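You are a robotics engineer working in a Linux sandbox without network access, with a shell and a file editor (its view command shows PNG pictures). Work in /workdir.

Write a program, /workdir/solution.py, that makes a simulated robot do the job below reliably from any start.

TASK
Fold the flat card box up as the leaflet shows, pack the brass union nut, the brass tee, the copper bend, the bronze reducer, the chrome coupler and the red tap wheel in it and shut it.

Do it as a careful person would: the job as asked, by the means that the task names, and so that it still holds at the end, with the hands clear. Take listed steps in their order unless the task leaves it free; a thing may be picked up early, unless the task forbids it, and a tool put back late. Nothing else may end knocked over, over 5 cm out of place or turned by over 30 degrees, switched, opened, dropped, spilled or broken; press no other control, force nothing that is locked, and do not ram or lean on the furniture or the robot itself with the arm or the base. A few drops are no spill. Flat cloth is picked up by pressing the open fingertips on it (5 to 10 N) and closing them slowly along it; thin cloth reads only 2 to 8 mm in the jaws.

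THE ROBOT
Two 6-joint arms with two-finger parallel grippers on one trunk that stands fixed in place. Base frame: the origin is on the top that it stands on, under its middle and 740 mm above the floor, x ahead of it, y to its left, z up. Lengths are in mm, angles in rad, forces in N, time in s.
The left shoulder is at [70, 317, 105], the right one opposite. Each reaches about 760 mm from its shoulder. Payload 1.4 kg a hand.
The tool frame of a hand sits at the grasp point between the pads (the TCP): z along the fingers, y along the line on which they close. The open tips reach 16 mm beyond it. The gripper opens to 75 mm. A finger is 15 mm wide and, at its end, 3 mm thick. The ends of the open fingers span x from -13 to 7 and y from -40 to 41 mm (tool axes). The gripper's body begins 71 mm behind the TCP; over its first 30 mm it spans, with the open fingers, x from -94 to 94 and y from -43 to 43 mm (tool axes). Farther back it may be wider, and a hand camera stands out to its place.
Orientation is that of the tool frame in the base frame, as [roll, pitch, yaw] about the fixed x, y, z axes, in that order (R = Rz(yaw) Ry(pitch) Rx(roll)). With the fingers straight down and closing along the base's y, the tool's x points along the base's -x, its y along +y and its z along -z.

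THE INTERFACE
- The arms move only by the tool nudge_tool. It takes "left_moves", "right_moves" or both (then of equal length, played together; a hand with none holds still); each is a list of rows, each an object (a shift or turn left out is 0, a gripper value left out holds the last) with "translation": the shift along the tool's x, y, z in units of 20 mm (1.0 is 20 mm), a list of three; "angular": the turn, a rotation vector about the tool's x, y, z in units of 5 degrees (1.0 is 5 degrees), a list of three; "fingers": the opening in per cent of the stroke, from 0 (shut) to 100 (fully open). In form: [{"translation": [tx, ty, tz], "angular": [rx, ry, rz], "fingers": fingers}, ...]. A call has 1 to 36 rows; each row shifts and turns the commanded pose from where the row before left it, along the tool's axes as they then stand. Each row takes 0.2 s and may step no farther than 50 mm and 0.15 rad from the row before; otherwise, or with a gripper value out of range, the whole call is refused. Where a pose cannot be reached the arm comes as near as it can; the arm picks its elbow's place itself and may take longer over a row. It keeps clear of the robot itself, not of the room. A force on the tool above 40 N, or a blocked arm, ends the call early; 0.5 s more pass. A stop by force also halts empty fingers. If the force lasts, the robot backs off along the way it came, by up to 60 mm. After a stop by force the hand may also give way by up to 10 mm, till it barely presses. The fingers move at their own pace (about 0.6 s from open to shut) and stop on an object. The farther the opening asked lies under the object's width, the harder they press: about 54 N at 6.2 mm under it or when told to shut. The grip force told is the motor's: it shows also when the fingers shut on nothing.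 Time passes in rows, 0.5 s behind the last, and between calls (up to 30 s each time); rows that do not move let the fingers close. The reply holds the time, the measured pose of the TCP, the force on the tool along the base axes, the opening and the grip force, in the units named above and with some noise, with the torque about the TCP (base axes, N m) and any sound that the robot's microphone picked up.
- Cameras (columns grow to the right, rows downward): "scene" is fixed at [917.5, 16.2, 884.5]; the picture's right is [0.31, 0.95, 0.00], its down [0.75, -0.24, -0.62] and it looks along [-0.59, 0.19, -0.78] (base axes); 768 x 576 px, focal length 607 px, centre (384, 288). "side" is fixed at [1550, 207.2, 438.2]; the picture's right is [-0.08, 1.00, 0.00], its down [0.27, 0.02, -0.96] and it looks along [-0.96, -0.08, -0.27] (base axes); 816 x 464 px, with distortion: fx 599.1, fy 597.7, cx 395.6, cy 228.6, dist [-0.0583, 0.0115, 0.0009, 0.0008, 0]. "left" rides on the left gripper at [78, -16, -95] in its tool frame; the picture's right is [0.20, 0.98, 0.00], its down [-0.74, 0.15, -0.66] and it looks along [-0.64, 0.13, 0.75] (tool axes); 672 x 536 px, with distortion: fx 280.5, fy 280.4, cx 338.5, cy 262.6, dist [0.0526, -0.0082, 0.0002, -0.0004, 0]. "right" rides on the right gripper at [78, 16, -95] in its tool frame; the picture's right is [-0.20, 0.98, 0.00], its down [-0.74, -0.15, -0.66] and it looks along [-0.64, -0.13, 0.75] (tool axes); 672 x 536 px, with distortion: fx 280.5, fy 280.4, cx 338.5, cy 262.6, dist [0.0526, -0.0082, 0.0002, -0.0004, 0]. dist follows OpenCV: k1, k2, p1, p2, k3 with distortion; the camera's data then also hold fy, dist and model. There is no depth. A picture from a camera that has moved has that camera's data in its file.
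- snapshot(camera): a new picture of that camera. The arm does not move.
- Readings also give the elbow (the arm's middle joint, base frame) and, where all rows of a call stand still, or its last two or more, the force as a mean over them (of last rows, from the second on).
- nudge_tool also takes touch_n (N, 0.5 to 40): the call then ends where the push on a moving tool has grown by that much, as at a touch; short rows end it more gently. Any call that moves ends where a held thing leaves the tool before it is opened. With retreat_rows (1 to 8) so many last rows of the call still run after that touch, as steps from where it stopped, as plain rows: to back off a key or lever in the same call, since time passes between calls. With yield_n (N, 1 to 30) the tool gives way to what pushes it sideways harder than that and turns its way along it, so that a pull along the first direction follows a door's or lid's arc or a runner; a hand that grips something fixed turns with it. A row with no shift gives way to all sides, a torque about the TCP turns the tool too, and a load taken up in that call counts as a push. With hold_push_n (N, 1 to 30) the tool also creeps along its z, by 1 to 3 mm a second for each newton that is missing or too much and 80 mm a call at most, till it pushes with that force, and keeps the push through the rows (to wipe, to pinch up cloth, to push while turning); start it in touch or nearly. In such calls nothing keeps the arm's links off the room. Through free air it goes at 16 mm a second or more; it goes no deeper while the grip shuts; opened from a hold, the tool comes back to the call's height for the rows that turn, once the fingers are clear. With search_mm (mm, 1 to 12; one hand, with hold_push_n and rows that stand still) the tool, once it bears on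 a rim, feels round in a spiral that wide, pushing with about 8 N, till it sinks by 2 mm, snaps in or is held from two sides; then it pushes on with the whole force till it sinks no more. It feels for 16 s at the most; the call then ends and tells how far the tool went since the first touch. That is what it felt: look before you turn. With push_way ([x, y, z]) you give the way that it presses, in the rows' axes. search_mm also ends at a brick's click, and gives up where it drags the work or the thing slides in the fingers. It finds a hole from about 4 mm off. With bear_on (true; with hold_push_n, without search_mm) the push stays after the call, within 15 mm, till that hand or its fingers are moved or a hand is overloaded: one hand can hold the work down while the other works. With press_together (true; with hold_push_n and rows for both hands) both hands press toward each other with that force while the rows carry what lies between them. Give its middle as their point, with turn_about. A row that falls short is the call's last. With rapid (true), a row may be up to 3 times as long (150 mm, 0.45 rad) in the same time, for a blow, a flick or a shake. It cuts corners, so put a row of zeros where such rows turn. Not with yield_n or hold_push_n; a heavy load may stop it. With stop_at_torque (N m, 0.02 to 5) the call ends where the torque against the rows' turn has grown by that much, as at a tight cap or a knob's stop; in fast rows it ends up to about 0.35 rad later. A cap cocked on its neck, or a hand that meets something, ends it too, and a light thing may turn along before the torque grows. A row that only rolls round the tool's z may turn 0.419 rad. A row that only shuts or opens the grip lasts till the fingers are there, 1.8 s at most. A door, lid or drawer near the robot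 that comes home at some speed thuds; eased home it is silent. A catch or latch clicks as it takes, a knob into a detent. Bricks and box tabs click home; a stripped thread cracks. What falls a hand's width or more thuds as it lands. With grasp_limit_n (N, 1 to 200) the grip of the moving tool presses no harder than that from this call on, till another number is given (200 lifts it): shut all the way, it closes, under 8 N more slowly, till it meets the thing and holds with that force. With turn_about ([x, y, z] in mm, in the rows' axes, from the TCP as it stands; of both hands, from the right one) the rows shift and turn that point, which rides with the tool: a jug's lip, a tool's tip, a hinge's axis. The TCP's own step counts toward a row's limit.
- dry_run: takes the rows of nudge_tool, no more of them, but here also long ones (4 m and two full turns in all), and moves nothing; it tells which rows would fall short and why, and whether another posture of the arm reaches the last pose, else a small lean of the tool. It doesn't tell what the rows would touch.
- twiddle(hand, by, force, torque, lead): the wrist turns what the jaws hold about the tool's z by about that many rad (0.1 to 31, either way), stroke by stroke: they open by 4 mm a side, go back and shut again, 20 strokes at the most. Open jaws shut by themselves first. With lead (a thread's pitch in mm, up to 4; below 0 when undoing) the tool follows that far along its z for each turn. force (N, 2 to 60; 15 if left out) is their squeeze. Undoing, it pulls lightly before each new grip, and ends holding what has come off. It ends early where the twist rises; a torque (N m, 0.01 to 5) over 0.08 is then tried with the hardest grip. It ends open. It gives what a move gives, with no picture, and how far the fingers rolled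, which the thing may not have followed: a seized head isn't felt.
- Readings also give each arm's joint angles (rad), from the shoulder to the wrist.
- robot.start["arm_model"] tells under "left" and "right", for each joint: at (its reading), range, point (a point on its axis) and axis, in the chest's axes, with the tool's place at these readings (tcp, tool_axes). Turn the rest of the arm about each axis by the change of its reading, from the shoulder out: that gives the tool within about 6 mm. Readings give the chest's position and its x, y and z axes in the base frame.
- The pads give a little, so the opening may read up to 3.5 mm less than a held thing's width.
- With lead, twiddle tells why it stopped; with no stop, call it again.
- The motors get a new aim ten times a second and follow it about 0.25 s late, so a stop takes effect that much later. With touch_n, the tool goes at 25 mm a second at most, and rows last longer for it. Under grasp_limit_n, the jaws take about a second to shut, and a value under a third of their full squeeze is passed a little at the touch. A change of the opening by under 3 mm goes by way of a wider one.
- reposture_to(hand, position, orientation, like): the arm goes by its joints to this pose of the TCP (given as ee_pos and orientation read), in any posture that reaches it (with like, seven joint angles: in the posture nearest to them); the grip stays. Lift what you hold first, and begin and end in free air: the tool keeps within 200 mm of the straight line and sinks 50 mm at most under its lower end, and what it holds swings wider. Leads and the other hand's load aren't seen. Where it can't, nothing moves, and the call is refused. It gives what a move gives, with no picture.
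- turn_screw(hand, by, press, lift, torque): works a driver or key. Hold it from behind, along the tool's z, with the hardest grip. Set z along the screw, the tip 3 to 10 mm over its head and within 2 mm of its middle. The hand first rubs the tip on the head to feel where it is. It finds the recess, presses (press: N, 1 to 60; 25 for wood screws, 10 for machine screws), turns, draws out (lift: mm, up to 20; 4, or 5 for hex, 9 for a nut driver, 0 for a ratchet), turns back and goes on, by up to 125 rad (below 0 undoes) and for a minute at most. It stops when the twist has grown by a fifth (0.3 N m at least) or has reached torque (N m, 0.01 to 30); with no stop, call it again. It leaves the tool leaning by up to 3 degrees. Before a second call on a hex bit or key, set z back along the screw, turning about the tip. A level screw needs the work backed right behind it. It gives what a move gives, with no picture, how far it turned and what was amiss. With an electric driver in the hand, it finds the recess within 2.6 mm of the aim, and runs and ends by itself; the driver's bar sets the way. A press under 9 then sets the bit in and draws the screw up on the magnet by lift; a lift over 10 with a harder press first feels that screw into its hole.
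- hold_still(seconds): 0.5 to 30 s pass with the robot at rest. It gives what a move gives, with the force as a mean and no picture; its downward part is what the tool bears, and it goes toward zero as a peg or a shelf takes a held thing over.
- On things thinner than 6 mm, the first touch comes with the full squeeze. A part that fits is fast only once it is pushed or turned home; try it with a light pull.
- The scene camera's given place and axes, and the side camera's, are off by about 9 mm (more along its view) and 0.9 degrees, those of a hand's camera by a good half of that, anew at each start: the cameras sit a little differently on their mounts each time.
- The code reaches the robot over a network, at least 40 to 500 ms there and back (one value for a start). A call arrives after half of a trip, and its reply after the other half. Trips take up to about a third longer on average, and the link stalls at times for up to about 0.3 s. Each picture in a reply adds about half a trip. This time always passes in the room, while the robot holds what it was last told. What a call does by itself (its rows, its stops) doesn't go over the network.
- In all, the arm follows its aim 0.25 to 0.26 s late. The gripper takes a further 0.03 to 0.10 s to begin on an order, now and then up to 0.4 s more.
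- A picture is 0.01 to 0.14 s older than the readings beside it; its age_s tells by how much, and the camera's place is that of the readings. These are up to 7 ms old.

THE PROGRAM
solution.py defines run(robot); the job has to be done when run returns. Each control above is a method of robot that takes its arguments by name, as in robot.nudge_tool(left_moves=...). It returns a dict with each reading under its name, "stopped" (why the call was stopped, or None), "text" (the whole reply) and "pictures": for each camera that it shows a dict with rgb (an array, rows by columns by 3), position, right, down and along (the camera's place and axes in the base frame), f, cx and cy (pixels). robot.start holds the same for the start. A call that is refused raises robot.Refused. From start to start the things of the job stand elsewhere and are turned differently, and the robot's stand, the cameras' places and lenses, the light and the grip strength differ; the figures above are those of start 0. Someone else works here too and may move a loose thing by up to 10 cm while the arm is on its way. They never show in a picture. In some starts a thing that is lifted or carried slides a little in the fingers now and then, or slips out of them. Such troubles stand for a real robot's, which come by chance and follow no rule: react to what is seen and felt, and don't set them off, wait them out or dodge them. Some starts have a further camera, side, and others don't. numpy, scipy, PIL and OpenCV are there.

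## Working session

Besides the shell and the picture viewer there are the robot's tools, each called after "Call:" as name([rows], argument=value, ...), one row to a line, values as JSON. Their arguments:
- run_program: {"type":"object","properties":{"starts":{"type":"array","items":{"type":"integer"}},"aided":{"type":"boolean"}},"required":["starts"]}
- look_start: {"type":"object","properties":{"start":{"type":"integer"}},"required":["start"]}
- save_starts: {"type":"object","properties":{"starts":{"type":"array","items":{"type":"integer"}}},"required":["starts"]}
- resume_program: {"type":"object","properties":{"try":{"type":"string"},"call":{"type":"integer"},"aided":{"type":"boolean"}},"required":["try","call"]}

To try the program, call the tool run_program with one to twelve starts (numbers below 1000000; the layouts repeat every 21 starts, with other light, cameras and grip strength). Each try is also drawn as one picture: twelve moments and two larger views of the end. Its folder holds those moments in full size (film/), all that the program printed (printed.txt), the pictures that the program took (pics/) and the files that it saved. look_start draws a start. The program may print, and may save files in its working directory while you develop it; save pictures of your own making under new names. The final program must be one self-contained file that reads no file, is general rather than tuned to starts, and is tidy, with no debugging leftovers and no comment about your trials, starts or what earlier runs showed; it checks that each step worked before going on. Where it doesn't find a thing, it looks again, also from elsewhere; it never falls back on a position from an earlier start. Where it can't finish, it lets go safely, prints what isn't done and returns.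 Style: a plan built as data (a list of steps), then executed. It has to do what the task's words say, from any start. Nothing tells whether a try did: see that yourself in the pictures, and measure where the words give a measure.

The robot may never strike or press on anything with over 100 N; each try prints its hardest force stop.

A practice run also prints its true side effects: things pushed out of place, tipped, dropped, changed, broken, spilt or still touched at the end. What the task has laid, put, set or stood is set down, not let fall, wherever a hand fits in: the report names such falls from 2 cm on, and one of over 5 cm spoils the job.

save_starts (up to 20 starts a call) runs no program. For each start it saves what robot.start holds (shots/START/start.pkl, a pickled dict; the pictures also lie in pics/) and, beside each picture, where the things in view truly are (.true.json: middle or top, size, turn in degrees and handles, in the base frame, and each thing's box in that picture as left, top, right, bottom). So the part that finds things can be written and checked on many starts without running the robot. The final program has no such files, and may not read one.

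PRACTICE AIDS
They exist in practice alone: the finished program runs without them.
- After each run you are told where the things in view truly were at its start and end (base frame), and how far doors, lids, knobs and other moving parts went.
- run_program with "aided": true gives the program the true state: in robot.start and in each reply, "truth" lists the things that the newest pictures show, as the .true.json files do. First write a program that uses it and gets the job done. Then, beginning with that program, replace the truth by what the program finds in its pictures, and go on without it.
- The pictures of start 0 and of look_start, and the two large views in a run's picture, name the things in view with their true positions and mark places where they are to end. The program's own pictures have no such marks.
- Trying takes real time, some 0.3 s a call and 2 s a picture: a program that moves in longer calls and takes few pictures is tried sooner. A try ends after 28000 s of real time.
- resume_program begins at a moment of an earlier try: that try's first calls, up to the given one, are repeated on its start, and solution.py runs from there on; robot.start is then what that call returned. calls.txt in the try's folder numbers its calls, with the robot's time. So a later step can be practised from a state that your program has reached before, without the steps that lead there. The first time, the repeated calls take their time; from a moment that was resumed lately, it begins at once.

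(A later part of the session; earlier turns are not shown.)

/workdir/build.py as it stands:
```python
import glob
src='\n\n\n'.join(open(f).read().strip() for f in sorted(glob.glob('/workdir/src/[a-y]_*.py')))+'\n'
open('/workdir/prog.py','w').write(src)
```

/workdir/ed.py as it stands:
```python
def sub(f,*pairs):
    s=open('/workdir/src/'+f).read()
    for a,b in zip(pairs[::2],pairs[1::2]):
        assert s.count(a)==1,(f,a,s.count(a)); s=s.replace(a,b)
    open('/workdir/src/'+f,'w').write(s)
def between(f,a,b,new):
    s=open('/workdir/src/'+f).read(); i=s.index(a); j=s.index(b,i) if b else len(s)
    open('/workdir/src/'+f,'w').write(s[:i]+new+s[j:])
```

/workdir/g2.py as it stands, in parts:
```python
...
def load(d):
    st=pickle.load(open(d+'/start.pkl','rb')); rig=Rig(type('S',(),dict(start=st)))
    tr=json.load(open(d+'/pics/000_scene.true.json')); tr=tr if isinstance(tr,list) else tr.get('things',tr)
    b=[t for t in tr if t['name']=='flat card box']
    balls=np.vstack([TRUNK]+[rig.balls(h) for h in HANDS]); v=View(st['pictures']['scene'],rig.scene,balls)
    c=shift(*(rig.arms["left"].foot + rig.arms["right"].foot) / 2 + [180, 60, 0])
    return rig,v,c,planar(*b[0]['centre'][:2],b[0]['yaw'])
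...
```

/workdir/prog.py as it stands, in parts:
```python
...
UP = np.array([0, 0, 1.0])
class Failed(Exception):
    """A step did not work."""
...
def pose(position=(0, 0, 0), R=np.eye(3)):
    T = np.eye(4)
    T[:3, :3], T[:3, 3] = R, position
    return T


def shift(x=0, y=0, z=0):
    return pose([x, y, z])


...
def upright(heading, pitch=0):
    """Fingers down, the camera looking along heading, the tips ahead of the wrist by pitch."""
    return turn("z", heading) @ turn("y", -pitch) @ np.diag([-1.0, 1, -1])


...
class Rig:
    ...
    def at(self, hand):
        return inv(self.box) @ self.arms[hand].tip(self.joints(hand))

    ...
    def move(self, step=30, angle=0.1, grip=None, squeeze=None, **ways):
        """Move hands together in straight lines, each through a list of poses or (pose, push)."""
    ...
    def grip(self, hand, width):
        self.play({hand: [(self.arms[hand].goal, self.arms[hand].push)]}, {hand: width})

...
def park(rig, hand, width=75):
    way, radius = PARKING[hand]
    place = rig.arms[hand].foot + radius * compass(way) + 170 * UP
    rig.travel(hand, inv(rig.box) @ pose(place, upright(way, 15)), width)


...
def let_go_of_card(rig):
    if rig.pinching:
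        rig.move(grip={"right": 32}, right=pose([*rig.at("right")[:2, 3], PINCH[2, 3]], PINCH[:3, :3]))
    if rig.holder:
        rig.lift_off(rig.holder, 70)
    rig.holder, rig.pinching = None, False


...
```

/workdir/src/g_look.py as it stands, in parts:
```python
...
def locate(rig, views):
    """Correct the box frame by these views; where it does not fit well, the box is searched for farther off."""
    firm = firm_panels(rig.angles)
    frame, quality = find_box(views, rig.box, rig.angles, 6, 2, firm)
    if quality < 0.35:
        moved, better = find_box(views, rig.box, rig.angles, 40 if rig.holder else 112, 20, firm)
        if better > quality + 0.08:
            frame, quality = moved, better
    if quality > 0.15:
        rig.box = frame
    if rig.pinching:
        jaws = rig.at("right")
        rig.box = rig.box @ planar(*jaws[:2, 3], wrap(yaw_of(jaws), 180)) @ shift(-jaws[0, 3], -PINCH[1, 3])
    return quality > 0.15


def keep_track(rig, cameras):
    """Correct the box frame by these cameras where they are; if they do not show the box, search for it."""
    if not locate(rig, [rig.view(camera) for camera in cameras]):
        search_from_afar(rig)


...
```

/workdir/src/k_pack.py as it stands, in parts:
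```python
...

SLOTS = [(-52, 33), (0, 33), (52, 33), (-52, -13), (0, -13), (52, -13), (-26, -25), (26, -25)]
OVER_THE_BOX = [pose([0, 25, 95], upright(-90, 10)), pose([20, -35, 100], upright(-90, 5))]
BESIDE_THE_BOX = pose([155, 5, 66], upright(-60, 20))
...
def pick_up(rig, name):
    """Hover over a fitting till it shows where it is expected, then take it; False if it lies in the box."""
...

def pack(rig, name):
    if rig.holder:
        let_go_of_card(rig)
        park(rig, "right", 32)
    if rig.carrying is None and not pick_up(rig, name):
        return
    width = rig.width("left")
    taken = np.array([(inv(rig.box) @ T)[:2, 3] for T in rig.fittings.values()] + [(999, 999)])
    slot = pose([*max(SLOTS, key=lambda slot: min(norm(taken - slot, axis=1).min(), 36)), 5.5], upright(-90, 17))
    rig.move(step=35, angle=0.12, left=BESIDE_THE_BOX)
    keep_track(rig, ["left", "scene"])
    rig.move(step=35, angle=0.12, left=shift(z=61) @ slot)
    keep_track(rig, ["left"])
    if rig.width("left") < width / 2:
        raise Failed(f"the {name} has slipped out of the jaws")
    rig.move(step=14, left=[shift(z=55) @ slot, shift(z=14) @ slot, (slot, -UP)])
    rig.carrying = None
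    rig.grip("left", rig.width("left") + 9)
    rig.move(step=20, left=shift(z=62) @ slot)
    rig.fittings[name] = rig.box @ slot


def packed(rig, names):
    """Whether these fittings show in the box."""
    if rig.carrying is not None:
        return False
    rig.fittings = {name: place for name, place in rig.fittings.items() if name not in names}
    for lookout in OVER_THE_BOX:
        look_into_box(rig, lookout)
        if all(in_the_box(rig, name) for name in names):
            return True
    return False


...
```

```bash
cd /workdir; grep -h -A1 -E "^   view" runs/08[023]_start*/dev.txt | grep find_box | awk '{print $5}' | sort | uniq -c | head -14 | tr '\n' ' '; for f in runs/08[023]_start*/dev.txt; do awk -v f=$f '/^STEP/{s=$2} /^   view/{v=$0; fresh=1} /find_box/{ if (fresh && substr($5,2)<0.2 && s<29) print f,s,v,$0; fresh=0}' $f; done | cut -c6-170
```

```text
      1 q0.02       1 q0.07       2 q0.08       2 q0.09       4 q0.10       7 q0.11       5 q0.12       4 q0.13       2 q0.15       3 q0.16       7 q0.17      15 q0.18      13 q0.19      10 q0.20 080_start11/dev.txt 18    view 59 s true (-63.0 53.1 -0.0) til      find_box (-59.8 52.2 0.2) q0.18 0.1s
080_start11/dev.txt 19    view 61 s true (-62.3 53.8 -0.0) iw=      find_box (-59.3 52.6 -0.0) q0.18 0.1s
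080_start11/dev.txt 20    view 63 s true (-62.3 53.8 -0.0) iw=      find_box (-56.1 52.6 1.5) q0.19 0.1s
082_start1012/dev.txt 15    view 51 s true (-67.2 53.1 -2.0) iw=      find_box (-66.9 58.9 0.9) q0.17 0.1s
082_start1012/dev.txt 16    view 53 s true (-67.2 53.1 -1.0) iw=      find_box (-63.0 55.4 -0.5) q0.19 0.1s
082_start1012/dev.txt 18    view 61 s true (-55.9 51.7 -0.0) iw=      find_box (-55.4 52.7 -0.2) q0.19 0.1s
082_start1012/dev.txt 19    view 63 s true (-55.2 51.0 -0.0) iw=      find_box (-55.7 52.3 -0.2) q0.19 0.1s
082_start1012/dev.txt 21    view 67 s true (-54.5 51.7 -1.0) iw=      find_box (-53.8 55.0 -0.7) q0.19 0.1s
082_start1012/dev.txt 22    view 72 l true (-54.5 51.7 -1.0) lbe      find_box (-57.0 64.9 -1.0) q0.18 0.1s
083_start2017/dev.txt 16    view 54 s true (-50.2 53.1 -1.0) fw=      find_box (-58.5 64.6 0.3) q0.18 0.1s
083_start2017/dev.txt 18    view 62 s true (-44.6 51.7 -0.0) fw=      find_box (-57.5 59.6 -2.8) q0.19 0.1s
083_start2017/dev.txt 19    view 64 s true (-44.6 51.7 -0.0) fw=      find_box (-55.4 52.0 -0.7) q0.16 0.1s
083_start2017/dev.txt 20    view 66 s true (-44.6 51.7 -0.0) fw=      find_box (-55.5 53.3 0.3) q0.17 0.1s
083_start2019/dev.txt 1    view 11 r true (-46.0 40.4 -1.0)       find_box (-57.3 40.4 -1.2) q0.17 0.4s
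083_start2021/dev.txt 18    view 83 s true (-48.8 50.3 -0.0) iw=      find_box (-58.1 53.7 -0.5) q0.18 0.1s
083_start2023/dev.txt 25    view 91 l true (-61.6 53.1 -1.0) rbe      find_box (-59.2 64.5 -0.3) q0.18 0.1s
083_start2024/dev.txt 24    view 85 l true (-49.5 53.8 -1.0) rbe      find_box (-62.0 62.7 0.3) q0.16 0.1s
```

```bash
cd /workdir; cat > /tmp/e.py <<'EOF'
import sys; sys.path.insert(0,'/workdir')
from ed import *
sub('g_look.py','''        if better > quality + 0.08:
            frame, quality = moved, better
    if quality > 0.15:
''','''        if better > max(quality + 0.08, 0.2):
            frame, quality = moved, better
    if quality > 0.2:
''','''    """Correct the box frame by these views; where it does not fit well, the box is searched for farther off."""''',
'''    """Correct the box frame by these views, if they show it well; whether they show it at all."""''')
sub('k_pack.py','SLOTS = [(-52, 33), (0, 33), (52, 33), (-52, -13), (0, -13), (52, -13), (-26, -25), (26, -25)]',
'SLOTS = [(-52, 24), (0, 24), (52, 24), (-52, -24), (0, -24), (52, -24), (-26, -30), (26, -30)]')
between('k_pack.py','def pack(rig','def packed','''def free_slots(rig):
    """The poses for setting a fitting down in the box, those with room first."""
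    taken = np.array([(inv(rig.box) @ T)[:2, 3] for T in rig.fittings.values()] + [(999, 999)])
    slots = sorted(SLOTS, key=lambda slot: -min(norm(taken - slot, axis=1).min(), 34))
    return [pose([*slot, 5.5], upright(-90, 17)) for slot in slots]


def pack(rig, name):
    if rig.holder:
        let_go_of_card(rig)
        park(rig, "right", 32)
    if rig.carrying is None and not pick_up(rig, name):
        return
    width = rig.width("left")
    rig.move(step=35, angle=0.12, left=BESIDE_THE_BOX)
    keep_track(rig, ["left", "scene"])
    for slot in free_slots(rig):
        rig.move(step=35, angle=0.12, left=shift(z=61) @ slot)
        keep_track(rig, ["left"])
        if rig.width("left") < width / 2:
            raise Failed(f"the {name} has slipped out of the jaws")
        rig.move(step=14, left=[shift(z=55) @ slot, shift(z=14) @ slot, (slot, -UP)])
        if rig.at("left")[2, 3] < 16:
            break
        rig.move(step=20, left=shift(z=61) @ slot)
    else:
        raise Failed(f"there is no room for the {name}")
    rig.carrying = None
    rig.grip("left", rig.width("left") + 9)
    rig.move(step=20, left=shift(z=62) @ slot)
    rig.fittings[name] = rig.box @ slot


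''')
EOF
python3 /tmp/e.py; python3 build.py; python3 - <<'EOF'
import pickle,glob,numpy as np
z=[]
for d in sorted(glob.glob('/workdir/runs/08[023]_start*/log.pkl')):
    L,R=pickle.load(open(d,'rb'))
    z+=[(round(r['at'][2,3],1),d[14:27],r['step']) for r in R if r['step'] and 22<=r['step']<=28 and r['h']=='left' and abs(r['push'][2]+1)<.01]
z.sort(); print(len(z),z[:3],z[len(z)//2],z[-10:])
EOF
grep -n "wrap_print('search_box'" dev.py
```

```text
286 [(np.float64(3.9), '080_start11/l', 24), (np.float64(3.9), '080_start11/l', 27), (np.float64(4.0), '083_start2025', 26)] (np.float64(5.5), '082_start1026', 22) [(np.float64(10.9), '083_start2027', 27), (np.float64(11.2), '082_start1014', 22), (np.float64(11.5), '082_start1012', 25), (np.float64(11.8), '082_start1026', 24), (np.float64(13.9), '082_start1023', 24), (np.float64(14.6), '082_start1023', 24), (np.float64(17.0), '080_start1/lo', 27), (np.float64(22.2), '083_start2023', 25), (np.float64(24.2), '083_start2023', 27), (np.float64(33.6), '083_start2024', 24)]
53:wrap_print('search_box',lambda r,a:tb(r[0])+' q%.2f'%r[1])
```

```bash
cd /workdir; sed -i 's/if rig.at("left")\[2, 3\] < 16:/if rig.at("left")[2, 3] < 15:/' src/k_pack.py; python3 build.py; echo "wrap_print('search_blank',lambda r,a:tb(r))" >> dev.py; cp prog.py prog_084.py; python3 -c "import dev"
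```

```text
(no output)
```

Call:
run_program(starts=[2026,2021,2024,3038,3042,3054,3084,3050,3052], aided=true)

```text
start 2026: the program ran to its end; ended at 1079 s after 505 calls; force stops 0; side effects: none; picture: runs/088_start2026/film.png
truly, at the start (base frame, mm): flat card box middle [214.0, 62.0, 2.0], turned 64.0 degrees; brass union nut middle [478.0, 380.0, 12.0], turned -125.0 degrees; flat card box inside top [213.0, 63.0, 3.0], turned 64.0 degrees; brass tee middle [442.0, 330.0, 14.0], turned -125.0 degrees; copper bend middle [403.0, 271.0, 13.0], turned -125.0 degrees; bronze reducer middle [536.0, 340.0, 14.0], turned -125.0 degrees; chrome coupler middle [501.0, 289.0, 14.0], turned -125.0 degrees; red tap wheel middle [466.0, 238.0, 13.0], turned -125.0 degrees; fittings tray middle [474.0, 307.0, 6.0], turned -125.0 degrees; pink t-shirt middle [291.0, 452.0, 35.0], its own corners (two of the hem, then the upper outer ends) [[344.0, 392.0, 2.0], [278.0, 432.0, 1.0], [349.0, 533.0, 1.0], [282.0, 357.0, 3.0]], the middle of its top edge [263.0, 554.0, 2.0], 17% lying open; flat card box right front ear middle [351.0, 127.0, 2.0], turned to -0.0 degrees (shut 90.0, open 0.0); flat card box right side middle [266.0, 169.0, 2.0], turned to 0.0 degrees (shut 90.0, open 0.0); flat card box right back ear middle [184.0, 209.0, 2.0], turned to 0.0 degrees (shut 90.0, open 0.0); flat card box left front ear middle [247.0, -86.0, 2.0], turned to -0.0 degrees (shut 90.0, open 0.0); flat card box front wall middle [297.0, 22.0, 2.0], turned to -0.0 degrees (shut 90.0, open 0.0); flat card box wall top middle [320.0, 10.0, 2.0], turned to -0.0 degrees (shut 90.0, open 0.0)
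truly, at the end (base frame, mm): flat card box middle [262.0, -4.0, 2.0], turned 1.0 degrees; brass union nut middle [208.0, 20.0, 11.0], turned 118.0 degrees; flat card box inside top [262.0, -2.0, 3.0], turned 1.0 degrees; brass tee middle [260.0, 23.0, 13.0], turned 90.0 degrees; copper bend middle [312.0, 11.0, 12.0], turned 177.0 degrees; bronze reducer middle [207.0, -26.0, 13.0], turned 127.0 degrees; chrome coupler middle [259.0, -29.0, 13.0], turned -176.0 degrees; red tap wheel middle [310.0, -26.0, 12.0], turned 140.0 degrees; pink t-shirt middle [291.0, 452.0, 35.0], its own corners (two of the hem, then the upper outer ends) [[344.0, 392.0, 2.0], [278.0, 432.0, 1.0], [349.0, 533.0, 1.0], [282.0, 357.0, 3.0]], the middle of its top edge [263.0, 554.0, 2.0], 17% lying open; fittings tray middle [474.0, 303.0, 6.0], turned -124.0 degrees; flat card box right back ear middle [332.0, 59.0, 24.0], turned to 97.4 degrees (shut 90.0, open 0.0); flat card box right front ear middle [330.0, -69.0, 24.0], turned to 89.6 degrees (shut 90.0, open 0.0); flat card box back wall middle [261.0, 66.0, 24.0], turned to 88.4 degrees (shut 90.0, open 0.0); flat card box wall top middle [262.0, -70.0, 47.0], turned to 86.6 degrees (shut 90.0, open 0.0); flat card box front wall middle [263.0, -73.0, 24.0], turned to 89.4 degrees (shut 90.0, open 0.0); flat card box inner wall middle [262.0, -66.0, 25.0], turned to 92.5 degrees (shut 90.0, open 0.0)
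truly, parts that move: flat card box right front ear turns from 90 (shut) to 0 (open) degrees: -0 at the start, -1.6 to 149 on the way, 89.6 at the end; flat card box right side turns from 90 (shut) to 0 (open) degrees: 0 at the start, 0 to 135.1 on the way, 89.1 at the end; flat card box right back ear turns from 90 (shut) to 0 (open) degrees: 0 at the start, -1.4 to 172 on the way, 97.4 at the end; flat card box left front ear turns from 90 (shut) to 0 (open) degrees: -0 at the start, -7.2 to 151.2 on the way, 89.6 at the end; flat card box front wall turns from 90 (shut) to 0 (open) degrees: -0 at the start, -1.3 to 91.4 on the way, 89.4 at the end; flat card box wall top turns from 90 (shut) to 0 (open) degrees: -0 at the start, -0 to 98.2 on the way, 86.6 at the end; flat card box inner wall turns from 90 (shut) to 0 (open) degrees: 0 at the start, 0 to 110 on the way, 92.5 at the end; flat card box right lid wing turns from 90 (shut) to 0 (open) degrees: 0 at the start, 0 to 165.6 on the way, 94.7 at the end
END 33 call 505 t 1079 real 1758 mem 624

start 2021: the program ran to its end; ended at 910 s after 498 calls; force stops 0; side effects: none; picture: runs/088_start2021/film.png
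truly, at the start (base frame, mm): flat card box middle [237.0, 87.0, 2.0], turned 55.0 degrees; brass union nut middle [442.0, 268.0, 12.0], turned -14.0 degrees; flat card box inside top [235.0, 88.0, 3.0], turned 55.0 degrees; brass tee middle [502.0, 252.0, 14.0], turned -14.0 degrees; copper bend middle [570.0, 237.0, 13.0], turned -14.0 degrees; bronze reducer middle [459.0, 336.0, 14.0], turned -14.0 degrees; chrome coupler middle [519.0, 321.0, 14.0], turned -14.0 degrees; red tap wheel middle [579.0, 307.0, 13.0], turned -14.0 degrees; pink t-shirt middle [323.0, 489.0, 34.0], its own corners (two of the hem, then the upper outer ends) [[380.0, 427.0, 2.0], [313.0, 468.0, 1.0], [384.0, 568.0, 1.0], [317.0, 393.0, 3.0]], the middle of its top edge [298.0, 589.0, 2.0], 17% lying open; flat card box left front ear middle [246.0, -65.0, 2.0], turned to -0.0 degrees (shut 90.0, open 0.0); flat card box inner wall middle [354.0, 5.0, 2.0], turned to 0.0 degrees (shut 90.0, open 0.0); flat card box wall top middle [333.0, 19.0, 2.0], turned to -0.0 degrees (shut 90.0, open 0.0); flat card box right lid wing middle [150.0, 280.0, 2.0], turned to 0.0 degrees (shut 90.0, open 0.0); flat card box front wall middle [312.0, 34.0, 2.0], turned to -0.0 degrees (shut 90.0, open 0.0); flat card box left side middle [168.0, -11.0, 2.0], turned to 0.0 degrees (shut 90.0, open 0.0); flat card box right back ear middle [230.0, 236.0, 2.0], turned to 0.0 degrees (shut 90.0, open 0.0)
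truly, at the end (base frame, mm): flat card box middle [267.0, 2.0, 2.0], turned 1.0 degrees; brass union nut middle [215.0, 27.0, 11.0], turned 125.0 degrees; flat card box inside top [267.0, 3.0, 3.0], turned 1.0 degrees; brass tee middle [264.0, 28.0, 13.0], turned -87.0 degrees; copper bend middle [313.0, 32.0, 12.0], turned -89.0 degrees; bronze reducer middle [213.0, -18.0, 13.0], turned -125.0 degrees; chrome coupler middle [266.0, -25.0, 13.0], turned -89.0 degrees; red tap wheel middle [317.0, -17.0, 12.0], turned -120.0 degrees; pink t-shirt middle [323.0, 489.0, 34.0], its own corners (two of the hem, then the upper outer ends) [[380.0, 427.0, 2.0], [313.0, 468.0, 1.0], [384.0, 568.0, 1.0], [317.0, 393.0, 3.0]], the middle of its top edge [298.0, 589.0, 2.0], 17% lying open; fittings tray middle [518.0, 279.0, 6.0], turned -13.0 degrees; flat card box right back ear middle [336.0, 68.0, 24.0], turned to 93.1 degrees (shut 90.0, open 0.0); flat card box back wall middle [265.0, 72.0, 24.0], turned to 87.8 degrees (shut 90.0, open 0.0); flat card box wall top middle [269.0, -64.0, 47.0], turned to 88.9 degrees (shut 90.0, open 0.0); flat card box right front ear middle [337.0, -62.0, 24.0], turned to 89.6 degrees (shut 90.0, open 0.0); flat card box front wall middle [269.0, -68.0, 24.0], turned to 89.3 degrees (shut 90.0, open 0.0); flat card box left back ear middle [194.0, 64.0, 24.0], turned to 93.2 degrees (shut 90.0, open 0.0)
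truly, parts that move: flat card box left front ear turns from 90 (shut) to 0 (open) degrees: -0 at the start, -5.7 to 151 on the way, 89.6 at the end; flat card box inner wall turns from 90 (shut) to 0 (open) degrees: 0 at the start, 0 to 108.9 on the way, 90.2 at the end; flat card box wall top turns from 90 (shut) to 0 (open) degrees: -0 at the start, -0 to 98.6 on the way, 88.9 at the end; flat card box right lid wing turns from 90 (shut) to 0 (open) degrees: 0 at the start, 0 to 163.8 on the way, 92.6 at the end; flat card box front wall turns from 90 (shut) to 0 (open) degrees: -0 at the start, -0.8 to 91.5 on the way, 89.3 at the end; flat card box left side turns from 90 (shut) to 0 (open) degrees: 0 at the start, 0 to 137.2 on the way, 89.3 at the end; flat card box right back ear turns from 90 (shut) to 0 (open) degrees: 0 at the start, -1.2 to 172 on the way, 93.1 at the end; flat card box right side turns from 90 (shut) to 0 (open) degrees: 0 at the start, 0 to 135.8 on the way, 89.3 at the end
END 33 call 498 t 910 real 1623 mem 637

start 2024: the program ran to its end; ended at 811 s after 506 calls; force stops 0; side effects: none; picture: runs/088_start2024/film.png
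truly, at the start (base frame, mm): flat card box middle [207.0, 99.0, 2.0], turned 24.0 degrees; brass union nut middle [535.0, 226.0, 12.0], turned 146.0 degrees; flat card box inside top [206.0, 100.0, 3.0], turned 24.0 degrees; brass tee middle [484.0, 262.0, 14.0], turned 146.0 degrees; copper bend middle [425.0, 299.0, 13.0], turned 146.0 degrees; bronze reducer middle [496.0, 168.0, 14.0], turned 146.0 degrees; chrome coupler middle [444.0, 202.0, 14.0], turned 146.0 degrees; red tap wheel middle [393.0, 237.0, 13.0], turned 146.0 degrees; fittings tray middle [462.0, 229.0, 6.0], turned 146.0 degrees; flat card box right back ear middle [279.0, 230.0, 2.0], turned to 0.0 degrees (shut 90.0, open 0.0); flat card box right lid wing middle [234.0, 308.0, 2.0], turned to 0.0 degrees (shut 90.0, open 0.0); flat card box right side middle [316.0, 147.0, 2.0], turned to 0.0 degrees (shut 90.0, open 0.0); pink t-shirt middle [326.0, 487.0, 35.0], its own corners (two of the hem, then the upper outer ends) [[380.0, 427.0, 2.0], [313.0, 468.0, 1.0], [384.0, 568.0, 1.0], [317.0, 393.0, 3.0]], the middle of its top edge [298.0, 589.0, 2.0], 17% lying open; flat card box right front ear middle [354.0, 60.0, 2.0], turned to -0.0 degrees (shut 90.0, open 0.0); flat card box back wall middle [170.0, 183.0, 2.0], turned to -0.0 degrees (shut 90.0, open 0.0); flat card box lid middle [135.0, 262.0, 2.0], turned to -0.0 degrees (shut 90.0, open 0.0)
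truly, at the end (base frame, mm): flat card box middle [273.0, 6.0, 2.0], turned 1.0 degrees; brass union nut middle [221.0, 28.0, 11.0], turned 34.0 degrees; flat card box inside top [273.0, 8.0, 3.0], turned 1.0 degrees; brass tee middle [272.0, 34.0, 13.0], turned 90.0 degrees; copper bend middle [324.0, 40.0, 12.0], turned 91.0 degrees; bronze reducer middle [222.0, -16.0, 13.0], turned 62.0 degrees; chrome coupler middle [272.0, -16.0, 13.0], turned 91.0 degrees; red tap wheel middle [321.0, -16.0, 12.0], turned 54.0 degrees; pink t-shirt middle [326.0, 487.0, 35.0], its own corners (two of the hem, then the upper outer ends) [[380.0, 427.0, 2.0], [313.0, 468.0, 1.0], [384.0, 568.0, 1.0], [317.0, 393.0, 3.0]], the middle of its top edge [298.0, 589.0, 2.0], 17% lying open; fittings tray middle [461.0, 225.0, 6.0], turned 147.0 degrees; flat card box right back ear middle [342.0, 73.0, 24.0], turned to 91.1 degrees (shut 90.0, open 0.0); flat card box back wall middle [271.0, 76.0, 24.0], turned to 87.6 degrees (shut 90.0, open 0.0); flat card box right front ear middle [342.0, -58.0, 24.0], turned to 89.6 degrees (shut 90.0, open 0.0); flat card box wall top middle [274.0, -60.0, 47.0], turned to 88.5 degrees (shut 90.0, open 0.0); flat card box left back ear middle [200.0, 70.0, 24.0], turned to 90.9 degrees (shut 90.0, open 0.0); flat card box front wall middle [274.0, -63.0, 24.0], turned to 89.4 degrees (shut 90.0, open 0.0)
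truly, parts that move: flat card box right back ear turns from 90 (shut) to 0 (open) degrees: 0 at the start, -1.1 to 170.7 on the way, 91.1 at the end; flat card box right lid wing turns from 90 (shut) to 0 (open) degrees: 0 at the start, 0 to 169.2 on the way, 94.2 at the end; flat card box right side turns from 90 (shut) to 0 (open) degrees: 0 at the start, 0 to 136.3 on the way, 89.1 at the end; flat card box right front ear turns from 90 (shut) to 0 (open) degrees: -0 at the start, -3.8 to 149.3 on the way, 89.6 at the end; flat card box back wall turns from 90 (shut) to 0 (open) degrees: -0 at the start, -4.3 to 90.7 on the way, 87.6 at the end; flat card box lid turns from 90 (shut) to 0 (open) degrees: -0 at the start, -1.3 to 95.1 on the way, 95.1 at the end; flat card box inner wall turns from 90 (shut) to 0 (open) degrees: 0 at the start, 0 to 109.6 on the way, 92 at the end; flat card box lid flap turns from 90 (shut) to 0 (open) degrees: 0 at the start, 0 to 108.6 on the way, 82.8 at the end
END 33 call 506 t 811 real 1515 mem 618

start 3038: the program ran to its end; ended at 842 s after 499 calls; force stops 0; side effects: none; picture: runs/088_start3038/film.png
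truly, at the start (base frame, mm): flat card box middle [202.0, 58.0, 2.0], turned 33.0 degrees; brass union nut middle [416.0, 238.0, 12.0], turned -37.0 degrees; flat card box inside top [201.0, 60.0, 3.0], turned 33.0 degrees; brass tee middle [465.0, 200.0, 14.0], turned -37.0 degrees; copper bend middle [521.0, 159.0, 13.0], turned -37.0 degrees; bronze reducer middle [459.0, 294.0, 14.0], turned -37.0 degrees; chrome coupler middle [508.0, 257.0, 14.0], turned -37.0 degrees; red tap wheel middle [557.0, 219.0, 13.0], turned -37.0 degrees; fittings tray middle [489.0, 231.0, 6.0], turned -37.0 degrees; flat card box right back ear middle [253.0, 199.0, 2.0], turned to 0.0 degrees (shut 90.0, open 0.0); pink t-shirt middle [326.0, 487.0, 35.0], its own corners (two of the hem, then the upper outer ends) [[380.0, 427.0, 2.0], [313.0, 468.0, 1.0], [384.0, 568.0, 1.0], [317.0, 393.0, 3.0]], the middle of its top edge [298.0, 589.0, 2.0], 17% lying open; flat card box right side middle [303.0, 122.0, 2.0], turned to 0.0 degrees (shut 90.0, open 0.0); flat card box right lid wing middle [196.0, 269.0, 2.0], turned to 0.0 degrees (shut 90.0, open 0.0); flat card box right front ear middle [353.0, 43.0, 2.0], turned to -0.0 degrees (shut 90.0, open 0.0); flat card box inner wall middle [279.0, -62.0, 2.0], turned to 0.0 degrees (shut 90.0, open 0.0); flat card box wall top middle [266.0, -41.0, 2.0], turned to -0.0 degrees (shut 90.0, open 0.0)
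truly, at the end (base frame, mm): flat card box middle [263.0, 2.0, 2.0], turned 1.0 degrees; brass union nut middle [208.0, 32.0, 11.0], turned -145.0 degrees; flat card box inside top [263.0, 4.0, 3.0], turned 1.0 degrees; brass tee middle [256.0, 41.0, 13.0], turned -93.0 degrees; copper bend middle [309.0, 33.0, 12.0], turned -90.0 degrees; bronze reducer middle [211.0, -22.0, 13.0], turned -148.0 degrees; chrome coupler middle [259.0, -23.0, 13.0], turned -88.0 degrees; red tap wheel middle [312.0, -17.0, 12.0], turned -132.0 degrees; pink t-shirt middle [326.0, 487.0, 35.0], its own corners (two of the hem, then the upper outer ends) [[380.0, 427.0, 2.0], [313.0, 468.0, 1.0], [384.0, 568.0, 1.0], [317.0, 393.0, 3.0]], the middle of its top edge [298.0, 589.0, 2.0], 17% lying open; fittings tray middle [489.0, 228.0, 6.0], turned -37.0 degrees; flat card box right back ear middle [333.0, 67.0, 24.0], turned to 94.7 degrees (shut 90.0, open 0.0); flat card box back wall middle [262.0, 72.0, 24.0], turned to 88.1 degrees (shut 90.0, open 0.0); flat card box right front ear middle [333.0, -63.0, 24.0], turned to 89.6 degrees (shut 90.0, open 0.0); flat card box wall top middle [265.0, -64.0, 47.0], turned to 87.8 degrees (shut 90.0, open 0.0); flat card box front wall middle [265.0, -67.0, 24.0], turned to 89.3 degrees (shut 90.0, open 0.0); flat card box inner wall middle [265.0, -60.0, 25.0], turned to 91.3 degrees (shut 90.0, open 0.0)
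truly, parts that move: flat card box right back ear turns from 90 (shut) to 0 (open) degrees: 0 at the start, -1 to 172 on the way, 94.7 at the end; flat card box right side turns from 90 (shut) to 0 (open) degrees: 0 at the start, 0 to 136.4 on the way, 89.2 at the end; flat card box right lid wing turns from 90 (shut) to 0 (open) degrees: 0 at the start, 0 to 169.1 on the way, 94.7 at the end; flat card box right front ear turns from 90 (shut) to 0 (open) degrees: -0 at the start, -4.1 to 147.3 on the way, 89.6 at the end; flat card box inner wall turns from 90 (shut) to 0 (open) degrees: 0 at the start, 0 to 109.8 on the way, 91.3 at the end; flat card box wall top turns from 90 (shut) to 0 (open) degrees: -0 at the start, -0 to 98.7 on the way, 87.8 at the end; flat card box front wall turns from 90 (shut) to 0 (open) degrees: -0 at the start, -0.4 to 91.9 on the way, 89.3 at the end; flat card box lid turns from 90 (shut) to 0 (open) degrees: -0 at the start, -2.1 to 94.9 on the way, 94.9 at the end
END 33 call 499 t 842 real 1563 mem 604

start 3042: the program ran to its end; ended at 764 s after 396 calls; force stops 0; side effects: fit tray was pushed out of place; picture: runs/088_start3042/film.png
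truly, at the start (base frame, mm): flat card box middle [220.0, 119.0, 2.0], turned 37.0 degrees; brass union nut middle [555.0, 228.0, 12.0], turned 120.0 degrees; flat card box inside top [219.0, 120.0, 3.0], turned 37.0 degrees; brass tee middle [525.0, 283.0, 14.0], turned 120.0 degrees; copper bend middle [489.0, 343.0, 13.0], turned 120.0 degrees; bronze reducer middle [494.0, 193.0, 14.0], turned 120.0 degrees; chrome coupler middle [463.0, 247.0, 14.0], turned 120.0 degrees; red tap wheel middle [432.0, 301.0, 13.0], turned 120.0 degrees; fittings tray middle [491.0, 263.0, 6.0], turned 120.0 degrees; flat card box right side middle [316.0, 190.0, 2.0], turned to 0.0 degrees (shut 90.0, open 0.0); flat card box right back ear middle [261.0, 263.0, 2.0], turned to 0.0 degrees (shut 90.0, open 0.0); flat card box right front ear middle [372.0, 114.0, 2.0], turned to -0.0 degrees (shut 90.0, open 0.0); flat card box right lid wing middle [199.0, 329.0, 2.0], turned to 0.0 degrees (shut 90.0, open 0.0); pink t-shirt middle [361.0, 522.0, 35.0], its own corners (two of the hem, then the upper outer ends) [[415.0, 462.0, 2.0], [349.0, 503.0, 1.0], [419.0, 604.0, 1.0], [353.0, 428.0, 3.0]], the middle of its top edge [334.0, 625.0, 2.0], 17% lying open; flat card box back wall middle [165.0, 193.0, 2.0], turned to -0.0 degrees (shut 90.0, open 0.0); flat card box front wall middle [275.0, 45.0, 2.0], turned to -0.0 degrees (shut 90.0, open 0.0)
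truly, at the end (base frame, mm): flat card box middle [311.0, -39.0, 2.0], turned 45.0 degrees; brass union nut middle [604.0, 263.0, 12.0], turned 88.0 degrees; flat card box inside top [310.0, -38.0, 3.0], turned 45.0 degrees; brass tee middle [538.0, 268.0, 14.0], turned 175.0 degrees; copper bend middle [470.0, 244.0, 13.0], turned -179.0 degrees; bronze reducer middle [566.0, 159.0, 14.0], turned 143.0 degrees; chrome coupler middle [524.0, 170.0, 14.0], turned 169.0 degrees; red tap wheel middle [469.0, 208.0, 13.0], turned 168.0 degrees; pink t-shirt middle [361.0, 522.0, 35.0], its own corners (two of the hem, then the upper outer ends) [[415.0, 462.0, 2.0], [349.0, 503.0, 1.0], [419.0, 604.0, 1.0], [353.0, 428.0, 3.0]], the middle of its top edge [334.0, 625.0, 2.0], 17% lying open; flat card box right lid wing middle [264.0, 139.0, 68.0], turned to 92.1 degrees (shut 90.0, open 0.0); fittings tray middle [538.0, 223.0, 6.0], turned 153.0 degrees; flat card box left front ear middle [309.0, -134.0, 24.0], turned to 89.6 degrees (shut 90.0, open 0.0); flat card box wall top middle [357.0, -86.0, 47.0], turned to 88.2 degrees (shut 90.0, open 0.0); flat card box lid flap middle [154.0, 120.0, 102.0], turned to 52.4 degrees (shut 90.0, open 0.0); flat card box front wall middle [360.0, -88.0, 24.0], turned to 89.3 degrees (shut 90.0, open 0.0); flat card box left side middle [242.0, -107.0, 24.0], turned to 89.2 degrees (shut 90.0, open 0.0)
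truly, parts that move: flat card box right side turns from 90 (shut) to 0 (open) degrees: 0 at the start, 0 to 136.4 on the way, 89.2 at the end; flat card box right back ear turns from 90 (shut) to 0 (open) degrees: 0 at the start, -1 to 172 on the way, 97.8 at the end; flat card box right front ear turns from 90 (shut) to 0 (open) degrees: -0 at the start, -4.1 to 150.7 on the way, 89.6 at the end; flat card box right lid wing turns from 90 (shut) to 0 (open) degrees: 0 at the start, 0 to 162.3 on the way, 92.1 at the end; flat card box back wall turns from 90 (shut) to 0 (open) degrees: -0 at the start, -8.9 to 23.7 on the way, 23.7 at the end; flat card box front wall turns from 90 (shut) to 0 (open) degrees: -0 at the start, -1.1 to 91.8 on the way, 89.3 at the end; flat card box inner wall turns from 90 (shut) to 0 (open) degrees: 0 at the start, 0 to 109.9 on the way, 90.8 at the end; flat card box lid turns from 90 (shut) to 0 (open) degrees: -0 at the start, -3.2 to 21.2 on the way, 6.5 at the end
END 23 call 396 t 764 real 1274 mem 613

start 3054: the program ran to its end; ended at 838 s after 520 calls; force stops 0; side effects: none; picture: runs/088_start3054/film.png
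truly, at the start (base frame, mm): flat card box middle [192.0, 91.0, 2.0], turned 50.0 degrees; brass union nut middle [486.0, 177.0, 12.0], turned 35.0 degrees; flat card box inside top [190.0, 92.0, 3.0], turned 50.0 degrees; brass tee middle [537.0, 211.0, 14.0], turned 35.0 degrees; copper bend middle [594.0, 253.0, 13.0], turned 35.0 degrees; bronze reducer middle [445.0, 234.0, 14.0], turned 35.0 degrees; chrome coupler middle [496.0, 270.0, 14.0], turned 35.0 degrees; red tap wheel middle [546.0, 305.0, 13.0], turned 35.0 degrees; fittings tray middle [514.0, 243.0, 6.0], turned 35.0 degrees; pink t-shirt middle [291.0, 452.0, 35.0], its own corners (two of the hem, then the upper outer ends) [[344.0, 392.0, 2.0], [278.0, 432.0, 1.0], [349.0, 533.0, 1.0], [282.0, 357.0, 3.0]], the middle of its top edge [263.0, 554.0, 2.0], 17% lying open; flat card box right side middle [267.0, 183.0, 2.0], turned to 0.0 degrees (shut 90.0, open 0.0); flat card box right front ear middle [340.0, 123.0, 2.0], turned to -0.0 degrees (shut 90.0, open 0.0); flat card box right back ear middle [197.0, 241.0, 2.0], turned to 0.0 degrees (shut 90.0, open 0.0); flat card box right lid wing middle [121.0, 290.0, 2.0], turned to 0.0 degrees (shut 90.0, open 0.0); flat card box front wall middle [262.0, 33.0, 2.0], turned to -0.0 degrees (shut 90.0, open 0.0); flat card box wall top middle [282.0, 16.0, 2.0], turned to -0.0 degrees (shut 90.0, open 0.0)
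truly, at the end (base frame, mm): flat card box middle [261.0, -2.0, 2.0], turned 1.0 degrees; brass union nut middle [209.0, 22.0, 11.0], turned -52.0 degrees; flat card box inside top [261.0, 0.0, 3.0], turned 1.0 degrees; brass tee middle [264.0, 25.0, 13.0], turned -91.0 degrees; copper bend middle [310.0, 26.0, 12.0], turned -88.0 degrees; bronze reducer middle [207.0, -26.0, 13.0], turned -57.0 degrees; chrome coupler middle [258.0, -23.0, 13.0], turned -87.0 degrees; red tap wheel middle [312.0, -23.0, 12.0], turned -73.0 degrees; pink t-shirt middle [291.0, 452.0, 35.0], its own corners (two of the hem, then the upper outer ends) [[344.0, 392.0, 2.0], [278.0, 432.0, 1.0], [349.0, 533.0, 1.0], [282.0, 357.0, 3.0]], the middle of its top edge [263.0, 554.0, 2.0], 17% lying open; fittings tray middle [517.0, 238.0, 6.0], turned 35.0 degrees; flat card box right back ear middle [331.0, 62.0, 24.0], turned to 96.0 degrees (shut 90.0, open 0.0); flat card box back wall middle [260.0, 68.0, 24.0], turned to 88.2 degrees (shut 90.0, open 0.0); flat card box right front ear middle [330.0, -67.0, 24.0], turned to 89.6 degrees (shut 90.0, open 0.0); flat card box wall top middle [262.0, -68.0, 47.0], turned to 88.5 degrees (shut 90.0, open 0.0); flat card box front wall middle [262.0, -71.0, 24.0], turned to 89.4 degrees (shut 90.0, open 0.0); flat card box inner wall middle [262.0, -65.0, 25.0], turned to 91.8 degrees (shut 90.0, open 0.0)
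truly, parts that move: flat card box right side turns from 90 (shut) to 0 (open) degrees: 0 at the start, 0 to 136.6 on the way, 89.2 at the end; flat card box right front ear turns from 90 (shut) to 0 (open) degrees: -0 at the start, -4.5 to 150.3 on the way, 89.6 at the end; flat card box right back ear turns from 90 (shut) to 0 (open) degrees: 0 at the start, -1 to 172 on the way, 96 at the end; flat card box right lid wing turns from 90 (shut) to 0 (open) degrees: 0 at the start, 0 to 169.3 on the way, 94.4 at the end; flat card box front wall turns from 90 (shut) to 0 (open) degrees: -0 at the start, -0.6 to 91.6 on the way, 89.4 at the end; flat card box wall top turns from 90 (shut) to 0 (open) degrees: -0 at the start, -0 to 98.7 on the way, 88.5 at the end; flat card box inner wall turns from 90 (shut) to 0 (open) degrees: 0 at the start, -2.4 to 107.5 on the way, 91.8 at the end; flat card box left front ear turns from 90 (shut) to 0 (open) degrees: -0 at the start, -9 to 146.6 on the way, 89.6 at the end
END 33 call 520 t 838 real 1496 mem 623

start 3084: the program ran to its end; ended at 932 s after 480 calls; force stops 0; side effects: none; picture: runs/088_start3084/film.png
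truly, at the start (base frame, mm): flat card box middle [220.0, 119.0, 2.0], turned 37.0 degrees; brass union nut middle [555.0, 228.0, 12.0], turned 120.0 degrees; flat card box inside top [219.0, 120.0, 3.0], turned 37.0 degrees; brass tee middle [525.0, 283.0, 14.0], turned 120.0 degrees; copper bend middle [489.0, 343.0, 13.0], turned 120.0 degrees; bronze reducer middle [494.0, 193.0, 14.0], turned 120.0 degrees; chrome coupler middle [463.0, 247.0, 14.0], turned 120.0 degrees; red tap wheel middle [432.0, 301.0, 13.0], turned 120.0 degrees; fittings tray middle [491.0, 263.0, 6.0], turned 120.0 degrees; flat card box right side middle [316.0, 190.0, 2.0], turned to 0.0 degrees (shut 90.0, open 0.0); flat card box right back ear middle [261.0, 263.0, 2.0], turned to 0.0 degrees (shut 90.0, open 0.0); flat card box right front ear middle [372.0, 114.0, 2.0], turned to -0.0 degrees (shut 90.0, open 0.0); flat card box right lid wing middle [199.0, 329.0, 2.0], turned to 0.0 degrees (shut 90.0, open 0.0); pink t-shirt middle [361.0, 522.0, 35.0], its own corners (two of the hem, then the upper outer ends) [[415.0, 462.0, 2.0], [349.0, 503.0, 1.0], [419.0, 604.0, 1.0], [353.0, 428.0, 3.0]], the middle of its top edge [334.0, 625.0, 2.0], 17% lying open; flat card box back wall middle [165.0, 193.0, 2.0], turned to -0.0 degrees (shut 90.0, open 0.0); flat card box front wall middle [275.0, 45.0, 2.0], turned to -0.0 degrees (shut 90.0, open 0.0)
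truly, at the end (base frame, mm): flat card box middle [257.0, -6.0, 2.0], turned 1.0 degrees; brass union nut middle [202.0, 10.0, 11.0], turned 28.0 degrees; flat card box inside top [256.0, -4.0, 3.0], turned 1.0 degrees; brass tee middle [256.0, 21.0, 13.0], turned 91.0 degrees; copper bend middle [306.0, 24.0, 12.0], turned 0.0 degrees; bronze reducer middle [205.0, -23.0, 13.0], turned 29.0 degrees; chrome coupler middle [255.0, -28.0, 13.0], turned 90.0 degrees; red tap wheel middle [308.0, -24.0, 12.0], turned 20.0 degrees; pink t-shirt middle [361.0, 522.0, 35.0], its own corners (two of the hem, then the upper outer ends) [[415.0, 462.0, 2.0], [349.0, 503.0, 1.0], [419.0, 604.0, 1.0], [353.0, 428.0, 3.0]], the middle of its top edge [334.0, 625.0, 2.0], 17% lying open; fittings tray middle [487.0, 257.0, 6.0], turned 120.0 degrees; flat card box right front ear middle [326.0, -71.0, 24.0], turned to 89.6 degrees (shut 90.0, open 0.0); flat card box right back ear middle [327.0, 60.0, 24.0], turned to 91.8 degrees (shut 90.0, open 0.0); flat card box wall top middle [257.0, -72.0, 47.0], turned to 89.1 degrees (shut 90.0, open 0.0); flat card box front wall middle [258.0, -75.0, 24.0], turned to 89.4 degrees (shut 90.0, open 0.0); flat card box back wall middle [256.0, 64.0, 24.0], turned to 88.2 degrees (shut 90.0, open 0.0); flat card box inner wall middle [257.0, -68.0, 25.0], turned to 91.4 degrees (shut 90.0, open 0.0)
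truly, parts that move: flat card box right side turns from 90 (shut) to 0 (open) degrees: 0 at the start, 0 to 135.3 on the way, 89.1 at the end; flat card box right back ear turns from 90 (shut) to 0 (open) degrees: 0 at the start, -1.3 to 172 on the way, 91.8 at the end; flat card box right front ear turns from 90 (shut) to 0 (open) degrees: -0 at the start, -2 to 152.3 on the way, 89.6 at the end; flat card box right lid wing turns from 90 (shut) to 0 (open) degrees: 0 at the start, 0 to 167.8 on the way, 94.7 at the end; flat card box back wall turns from 90 (shut) to 0 (open) degrees: -0 at the start, -9.9 to 90.9 on the way, 88.2 at the end; flat card box front wall turns from 90 (shut) to 0 (open) degrees: -0 at the start, -1 to 91.6 on the way, 89.4 at the end; flat card box inner wall turns from 90 (shut) to 0 (open) degrees: 0 at the start, 0 to 109.6 on the way, 91.4 at the end; flat card box lid turns from 90 (shut) to 0 (open) degrees: -0 at the start, -0.9 to 94.4 on the way, 94.4 at the end
END 33 call 480 t 932 real 1566 mem 616

start 3050: the program ran to its end; ended at 974 s after 484 calls; force stops 0; side effects: none; picture: runs/088_start3050/film.png
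truly, at the start (base frame, mm): flat card box middle [237.0, 87.0, 2.0], turned 55.0 degrees; brass union nut middle [442.0, 268.0, 12.0], turned -14.0 degrees; flat card box inside top [235.0, 88.0, 3.0], turned 55.0 degrees; brass tee middle [502.0, 252.0, 14.0], turned -14.0 degrees; copper bend middle [570.0, 237.0, 13.0], turned -14.0 degrees; bronze reducer middle [459.0, 336.0, 14.0], turned -14.0 degrees; chrome coupler middle [519.0, 321.0, 14.0], turned -14.0 degrees; red tap wheel middle [579.0, 307.0, 13.0], turned -14.0 degrees; pink t-shirt middle [325.0, 488.0, 34.0], its own corners (two of the hem, then the upper outer ends) [[380.0, 427.0, 2.0], [313.0, 468.0, 1.0], [384.0, 568.0, 1.0], [317.0, 393.0, 3.0]], the middle of its top edge [298.0, 589.0, 2.0], 17% lying open; flat card box left front ear middle [246.0, -65.0, 2.0], turned to -0.0 degrees (shut 90.0, open 0.0); flat card box inner wall middle [354.0, 5.0, 2.0], turned to 0.0 degrees (shut 90.0, open 0.0); flat card box wall top middle [333.0, 19.0, 2.0], turned to -0.0 degrees (shut 90.0, open 0.0); flat card box right lid wing middle [150.0, 280.0, 2.0], turned to 0.0 degrees (shut 90.0, open 0.0); flat card box front wall middle [312.0, 34.0, 2.0], turned to -0.0 degrees (shut 90.0, open 0.0); flat card box left side middle [168.0, -11.0, 2.0], turned to 0.0 degrees (shut 90.0, open 0.0); flat card box right back ear middle [230.0, 236.0, 2.0], turned to 0.0 degrees (shut 90.0, open 0.0)
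truly, at the end (base frame, mm): flat card box middle [264.0, 1.0, 2.0], turned 1.0 degrees; brass union nut middle [210.0, 18.0, 11.0], turned -117.0 degrees; flat card box inside top [264.0, 2.0, 3.0], turned 1.0 degrees; brass tee middle [263.0, 24.0, 13.0], turned -89.0 degrees; copper bend middle [314.0, 21.0, 12.0], turned -92.0 degrees; bronze reducer middle [211.0, -16.0, 13.0], turned -117.0 degrees; chrome coupler middle [264.0, -25.0, 13.0], turned -89.0 degrees; red tap wheel middle [314.0, -20.0, 12.0], turned -107.0 degrees; pink t-shirt middle [325.0, 488.0, 34.0], its own corners (two of the hem, then the upper outer ends) [[380.0, 427.0, 2.0], [313.0, 468.0, 1.0], [384.0, 568.0, 1.0], [317.0, 393.0, 3.0]], the middle of its top edge [298.0, 589.0, 2.0], 17% lying open; fittings tray middle [516.0, 266.0, 6.0], turned -13.0 degrees; flat card box right back ear middle [334.0, 66.0, 24.0], turned to 93.6 degrees (shut 90.0, open 0.0); flat card box back wall middle [263.0, 70.0, 24.0], turned to 87.9 degrees (shut 90.0, open 0.0); flat card box right front ear middle [333.0, -64.0, 24.0], turned to 89.6 degrees (shut 90.0, open 0.0); flat card box wall top middle [265.0, -65.0, 47.0], turned to 87.2 degrees (shut 90.0, open 0.0); flat card box front wall middle [265.0, -69.0, 24.0], turned to 89.3 degrees (shut 90.0, open 0.0); flat card box left back ear middle [192.0, 64.0, 24.0], turned to 93.5 degrees (shut 90.0, open 0.0)
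truly, parts that move: flat card box left front ear turns from 90 (shut) to 0 (open) degrees: -0 at the start, -4.8 to 147.3 on the way, 89.6 at the end; flat card box inner wall turns from 90 (shut) to 0 (open) degrees: 0 at the start, 0 to 110.3 on the way, 91.9 at the end; flat card box wall top turns from 90 (shut) to 0 (open) degrees: -0 at the start, -0 to 97.9 on the way, 87.2 at the end; flat card box right lid wing turns from 90 (shut) to 0 (open) degrees: 0 at the start, 0 to 169.1 on the way, 95.9 at the end; flat card box front wall turns from 90 (shut) to 0 (open) degrees: -0 at the start, -0.9 to 91.6 on the way, 89.3 at the end; flat card box left side turns from 90 (shut) to 0 (open) degrees: 0 at the start, 0 to 136.7 on the way, 89.2 at the end; flat card box right back ear turns from 90 (shut) to 0 (open) degrees: 0 at the start, -1.3 to 172 on the way, 93.6 at the end; flat card box right side turns from 90 (shut) to 0 (open) degrees: 0 at the start, 0 to 134.9 on the way, 89.2 at the end
END 33 call 484 t 974 real 1599 mem 598

start 3052: the program ran to its end; ended at 821 s after 488 calls; force stops 0; side effects: none; picture: runs/088_start3052/film.png
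truly, at the start (base frame, mm): flat card box middle [224.0, 87.0, 2.0], turned 27.0 degrees; brass union nut middle [450.0, 295.0, 12.0], turned -51.0 degrees; flat card box inside top [223.0, 88.0, 3.0], turned 27.0 degrees; brass tee middle [488.0, 245.0, 14.0], turned -51.0 degrees; copper bend middle [533.0, 192.0, 13.0], turned -51.0 degrees; bronze reducer middle [504.0, 339.0, 14.0], turned -51.0 degrees; chrome coupler middle [543.0, 291.0, 14.0], turned -51.0 degrees; red tap wheel middle [582.0, 242.0, 13.0], turned -51.0 degrees; fittings tray middle [519.0, 270.0, 6.0], turned -51.0 degrees; flat card box right back ear middle [289.0, 222.0, 2.0], turned to 0.0 degrees (shut 90.0, open 0.0); flat card box right lid wing middle [240.0, 298.0, 2.0], turned to 0.0 degrees (shut 90.0, open 0.0); flat card box right side middle [331.0, 140.0, 2.0], turned to 0.0 degrees (shut 90.0, open 0.0); pink t-shirt middle [326.0, 487.0, 35.0], its own corners (two of the hem, then the upper outer ends) [[380.0, 427.0, 2.0], [313.0, 468.0, 1.0], [384.0, 568.0, 1.0], [317.0, 393.0, 3.0]], the middle of its top edge [298.0, 589.0, 2.0], 17% lying open; flat card box right front ear middle [373.0, 56.0, 2.0], turned to -0.0 degrees (shut 90.0, open 0.0); flat card box back wall middle [183.0, 169.0, 2.0], turned to -0.0 degrees (shut 90.0, open 0.0); flat card box lid middle [144.0, 246.0, 2.0], turned to -0.0 degrees (shut 90.0, open 0.0)
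truly, at the end (base frame, mm): flat card box middle [260.0, -7.0, 2.0], turned 1.0 degrees; brass union nut middle [204.0, 14.0, 11.0], turned -152.0 degrees; flat card box inside top [260.0, -5.0, 3.0], turned 1.0 degrees; brass tee middle [256.0, 18.0, 13.0], turned -92.0 degrees; copper bend middle [307.0, 10.0, 12.0], turned -90.0 degrees; bronze reducer middle [207.0, -22.0, 13.0], turned -150.0 degrees; chrome coupler middle [258.0, -31.0, 13.0], turned -179.0 degrees; red tap wheel middle [307.0, -28.0, 12.0], turned -142.0 degrees; pink t-shirt middle [326.0, 487.0, 35.0], its own corners (two of the hem, then the upper outer ends) [[380.0, 427.0, 2.0], [313.0, 468.0, 1.0], [384.0, 568.0, 1.0], [317.0, 393.0, 3.0]], the middle of its top edge [298.0, 589.0, 2.0], 17% lying open; fittings tray middle [519.0, 269.0, 6.0], turned -51.0 degrees; flat card box right back ear middle [329.0, 59.0, 24.0], turned to 93.2 degrees (shut 90.0, open 0.0); flat card box back wall middle [258.0, 63.0, 24.0], turned to 87.9 degrees (shut 90.0, open 0.0); flat card box wall top middle [261.0, -73.0, 47.0], turned to 88.1 degrees (shut 90.0, open 0.0); flat card box right front ear middle [329.0, -71.0, 24.0], turned to 89.6 degrees (shut 90.0, open 0.0); flat card box front wall middle [261.0, -76.0, 24.0], turned to 89.3 degrees (shut 90.0, open 0.0); flat card box inner wall middle [261.0, -69.0, 25.0], turned to 91.0 degrees (shut 90.0, open 0.0)
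truly, parts that move: flat card box right back ear turns from 90 (shut) to 0 (open) degrees: 0 at the start, -1.2 to 172 on the way, 93.2 at the end; flat card box right lid wing turns from 90 (shut) to 0 (open) degrees: 0 at the start, 0 to 165.4 on the way, 92.9 at the end; flat card box right side turns from 90 (shut) to 0 (open) degrees: 0 at the start, 0 to 135.8 on the way, 89.3 at the end; flat card box right front ear turns from 90 (shut) to 0 (open) degrees: -0 at the start, -2.8 to 155.4 on the way, 89.6 at the end; flat card box back wall turns from 90 (shut) to 0 (open) degrees: -0 at the start, -3 to 90.8 on the way, 87.9 at the end; flat card box lid turns from 90 (shut) to 0 (open) degrees: -0 at the start, -1.3 to 95 on the way, 95 at the end; flat card box inner wall turns from 90 (shut) to 0 (open) degrees: 0 at the start, 0 to 109.4 on the way, 91 at the end; flat card box lid flap turns from 90 (shut) to 0 (open) degrees: 0 at the start, 0 to 109.5 on the way, 84.7 at the end
END 33 call 488 t 821 real 1477 mem 592
```

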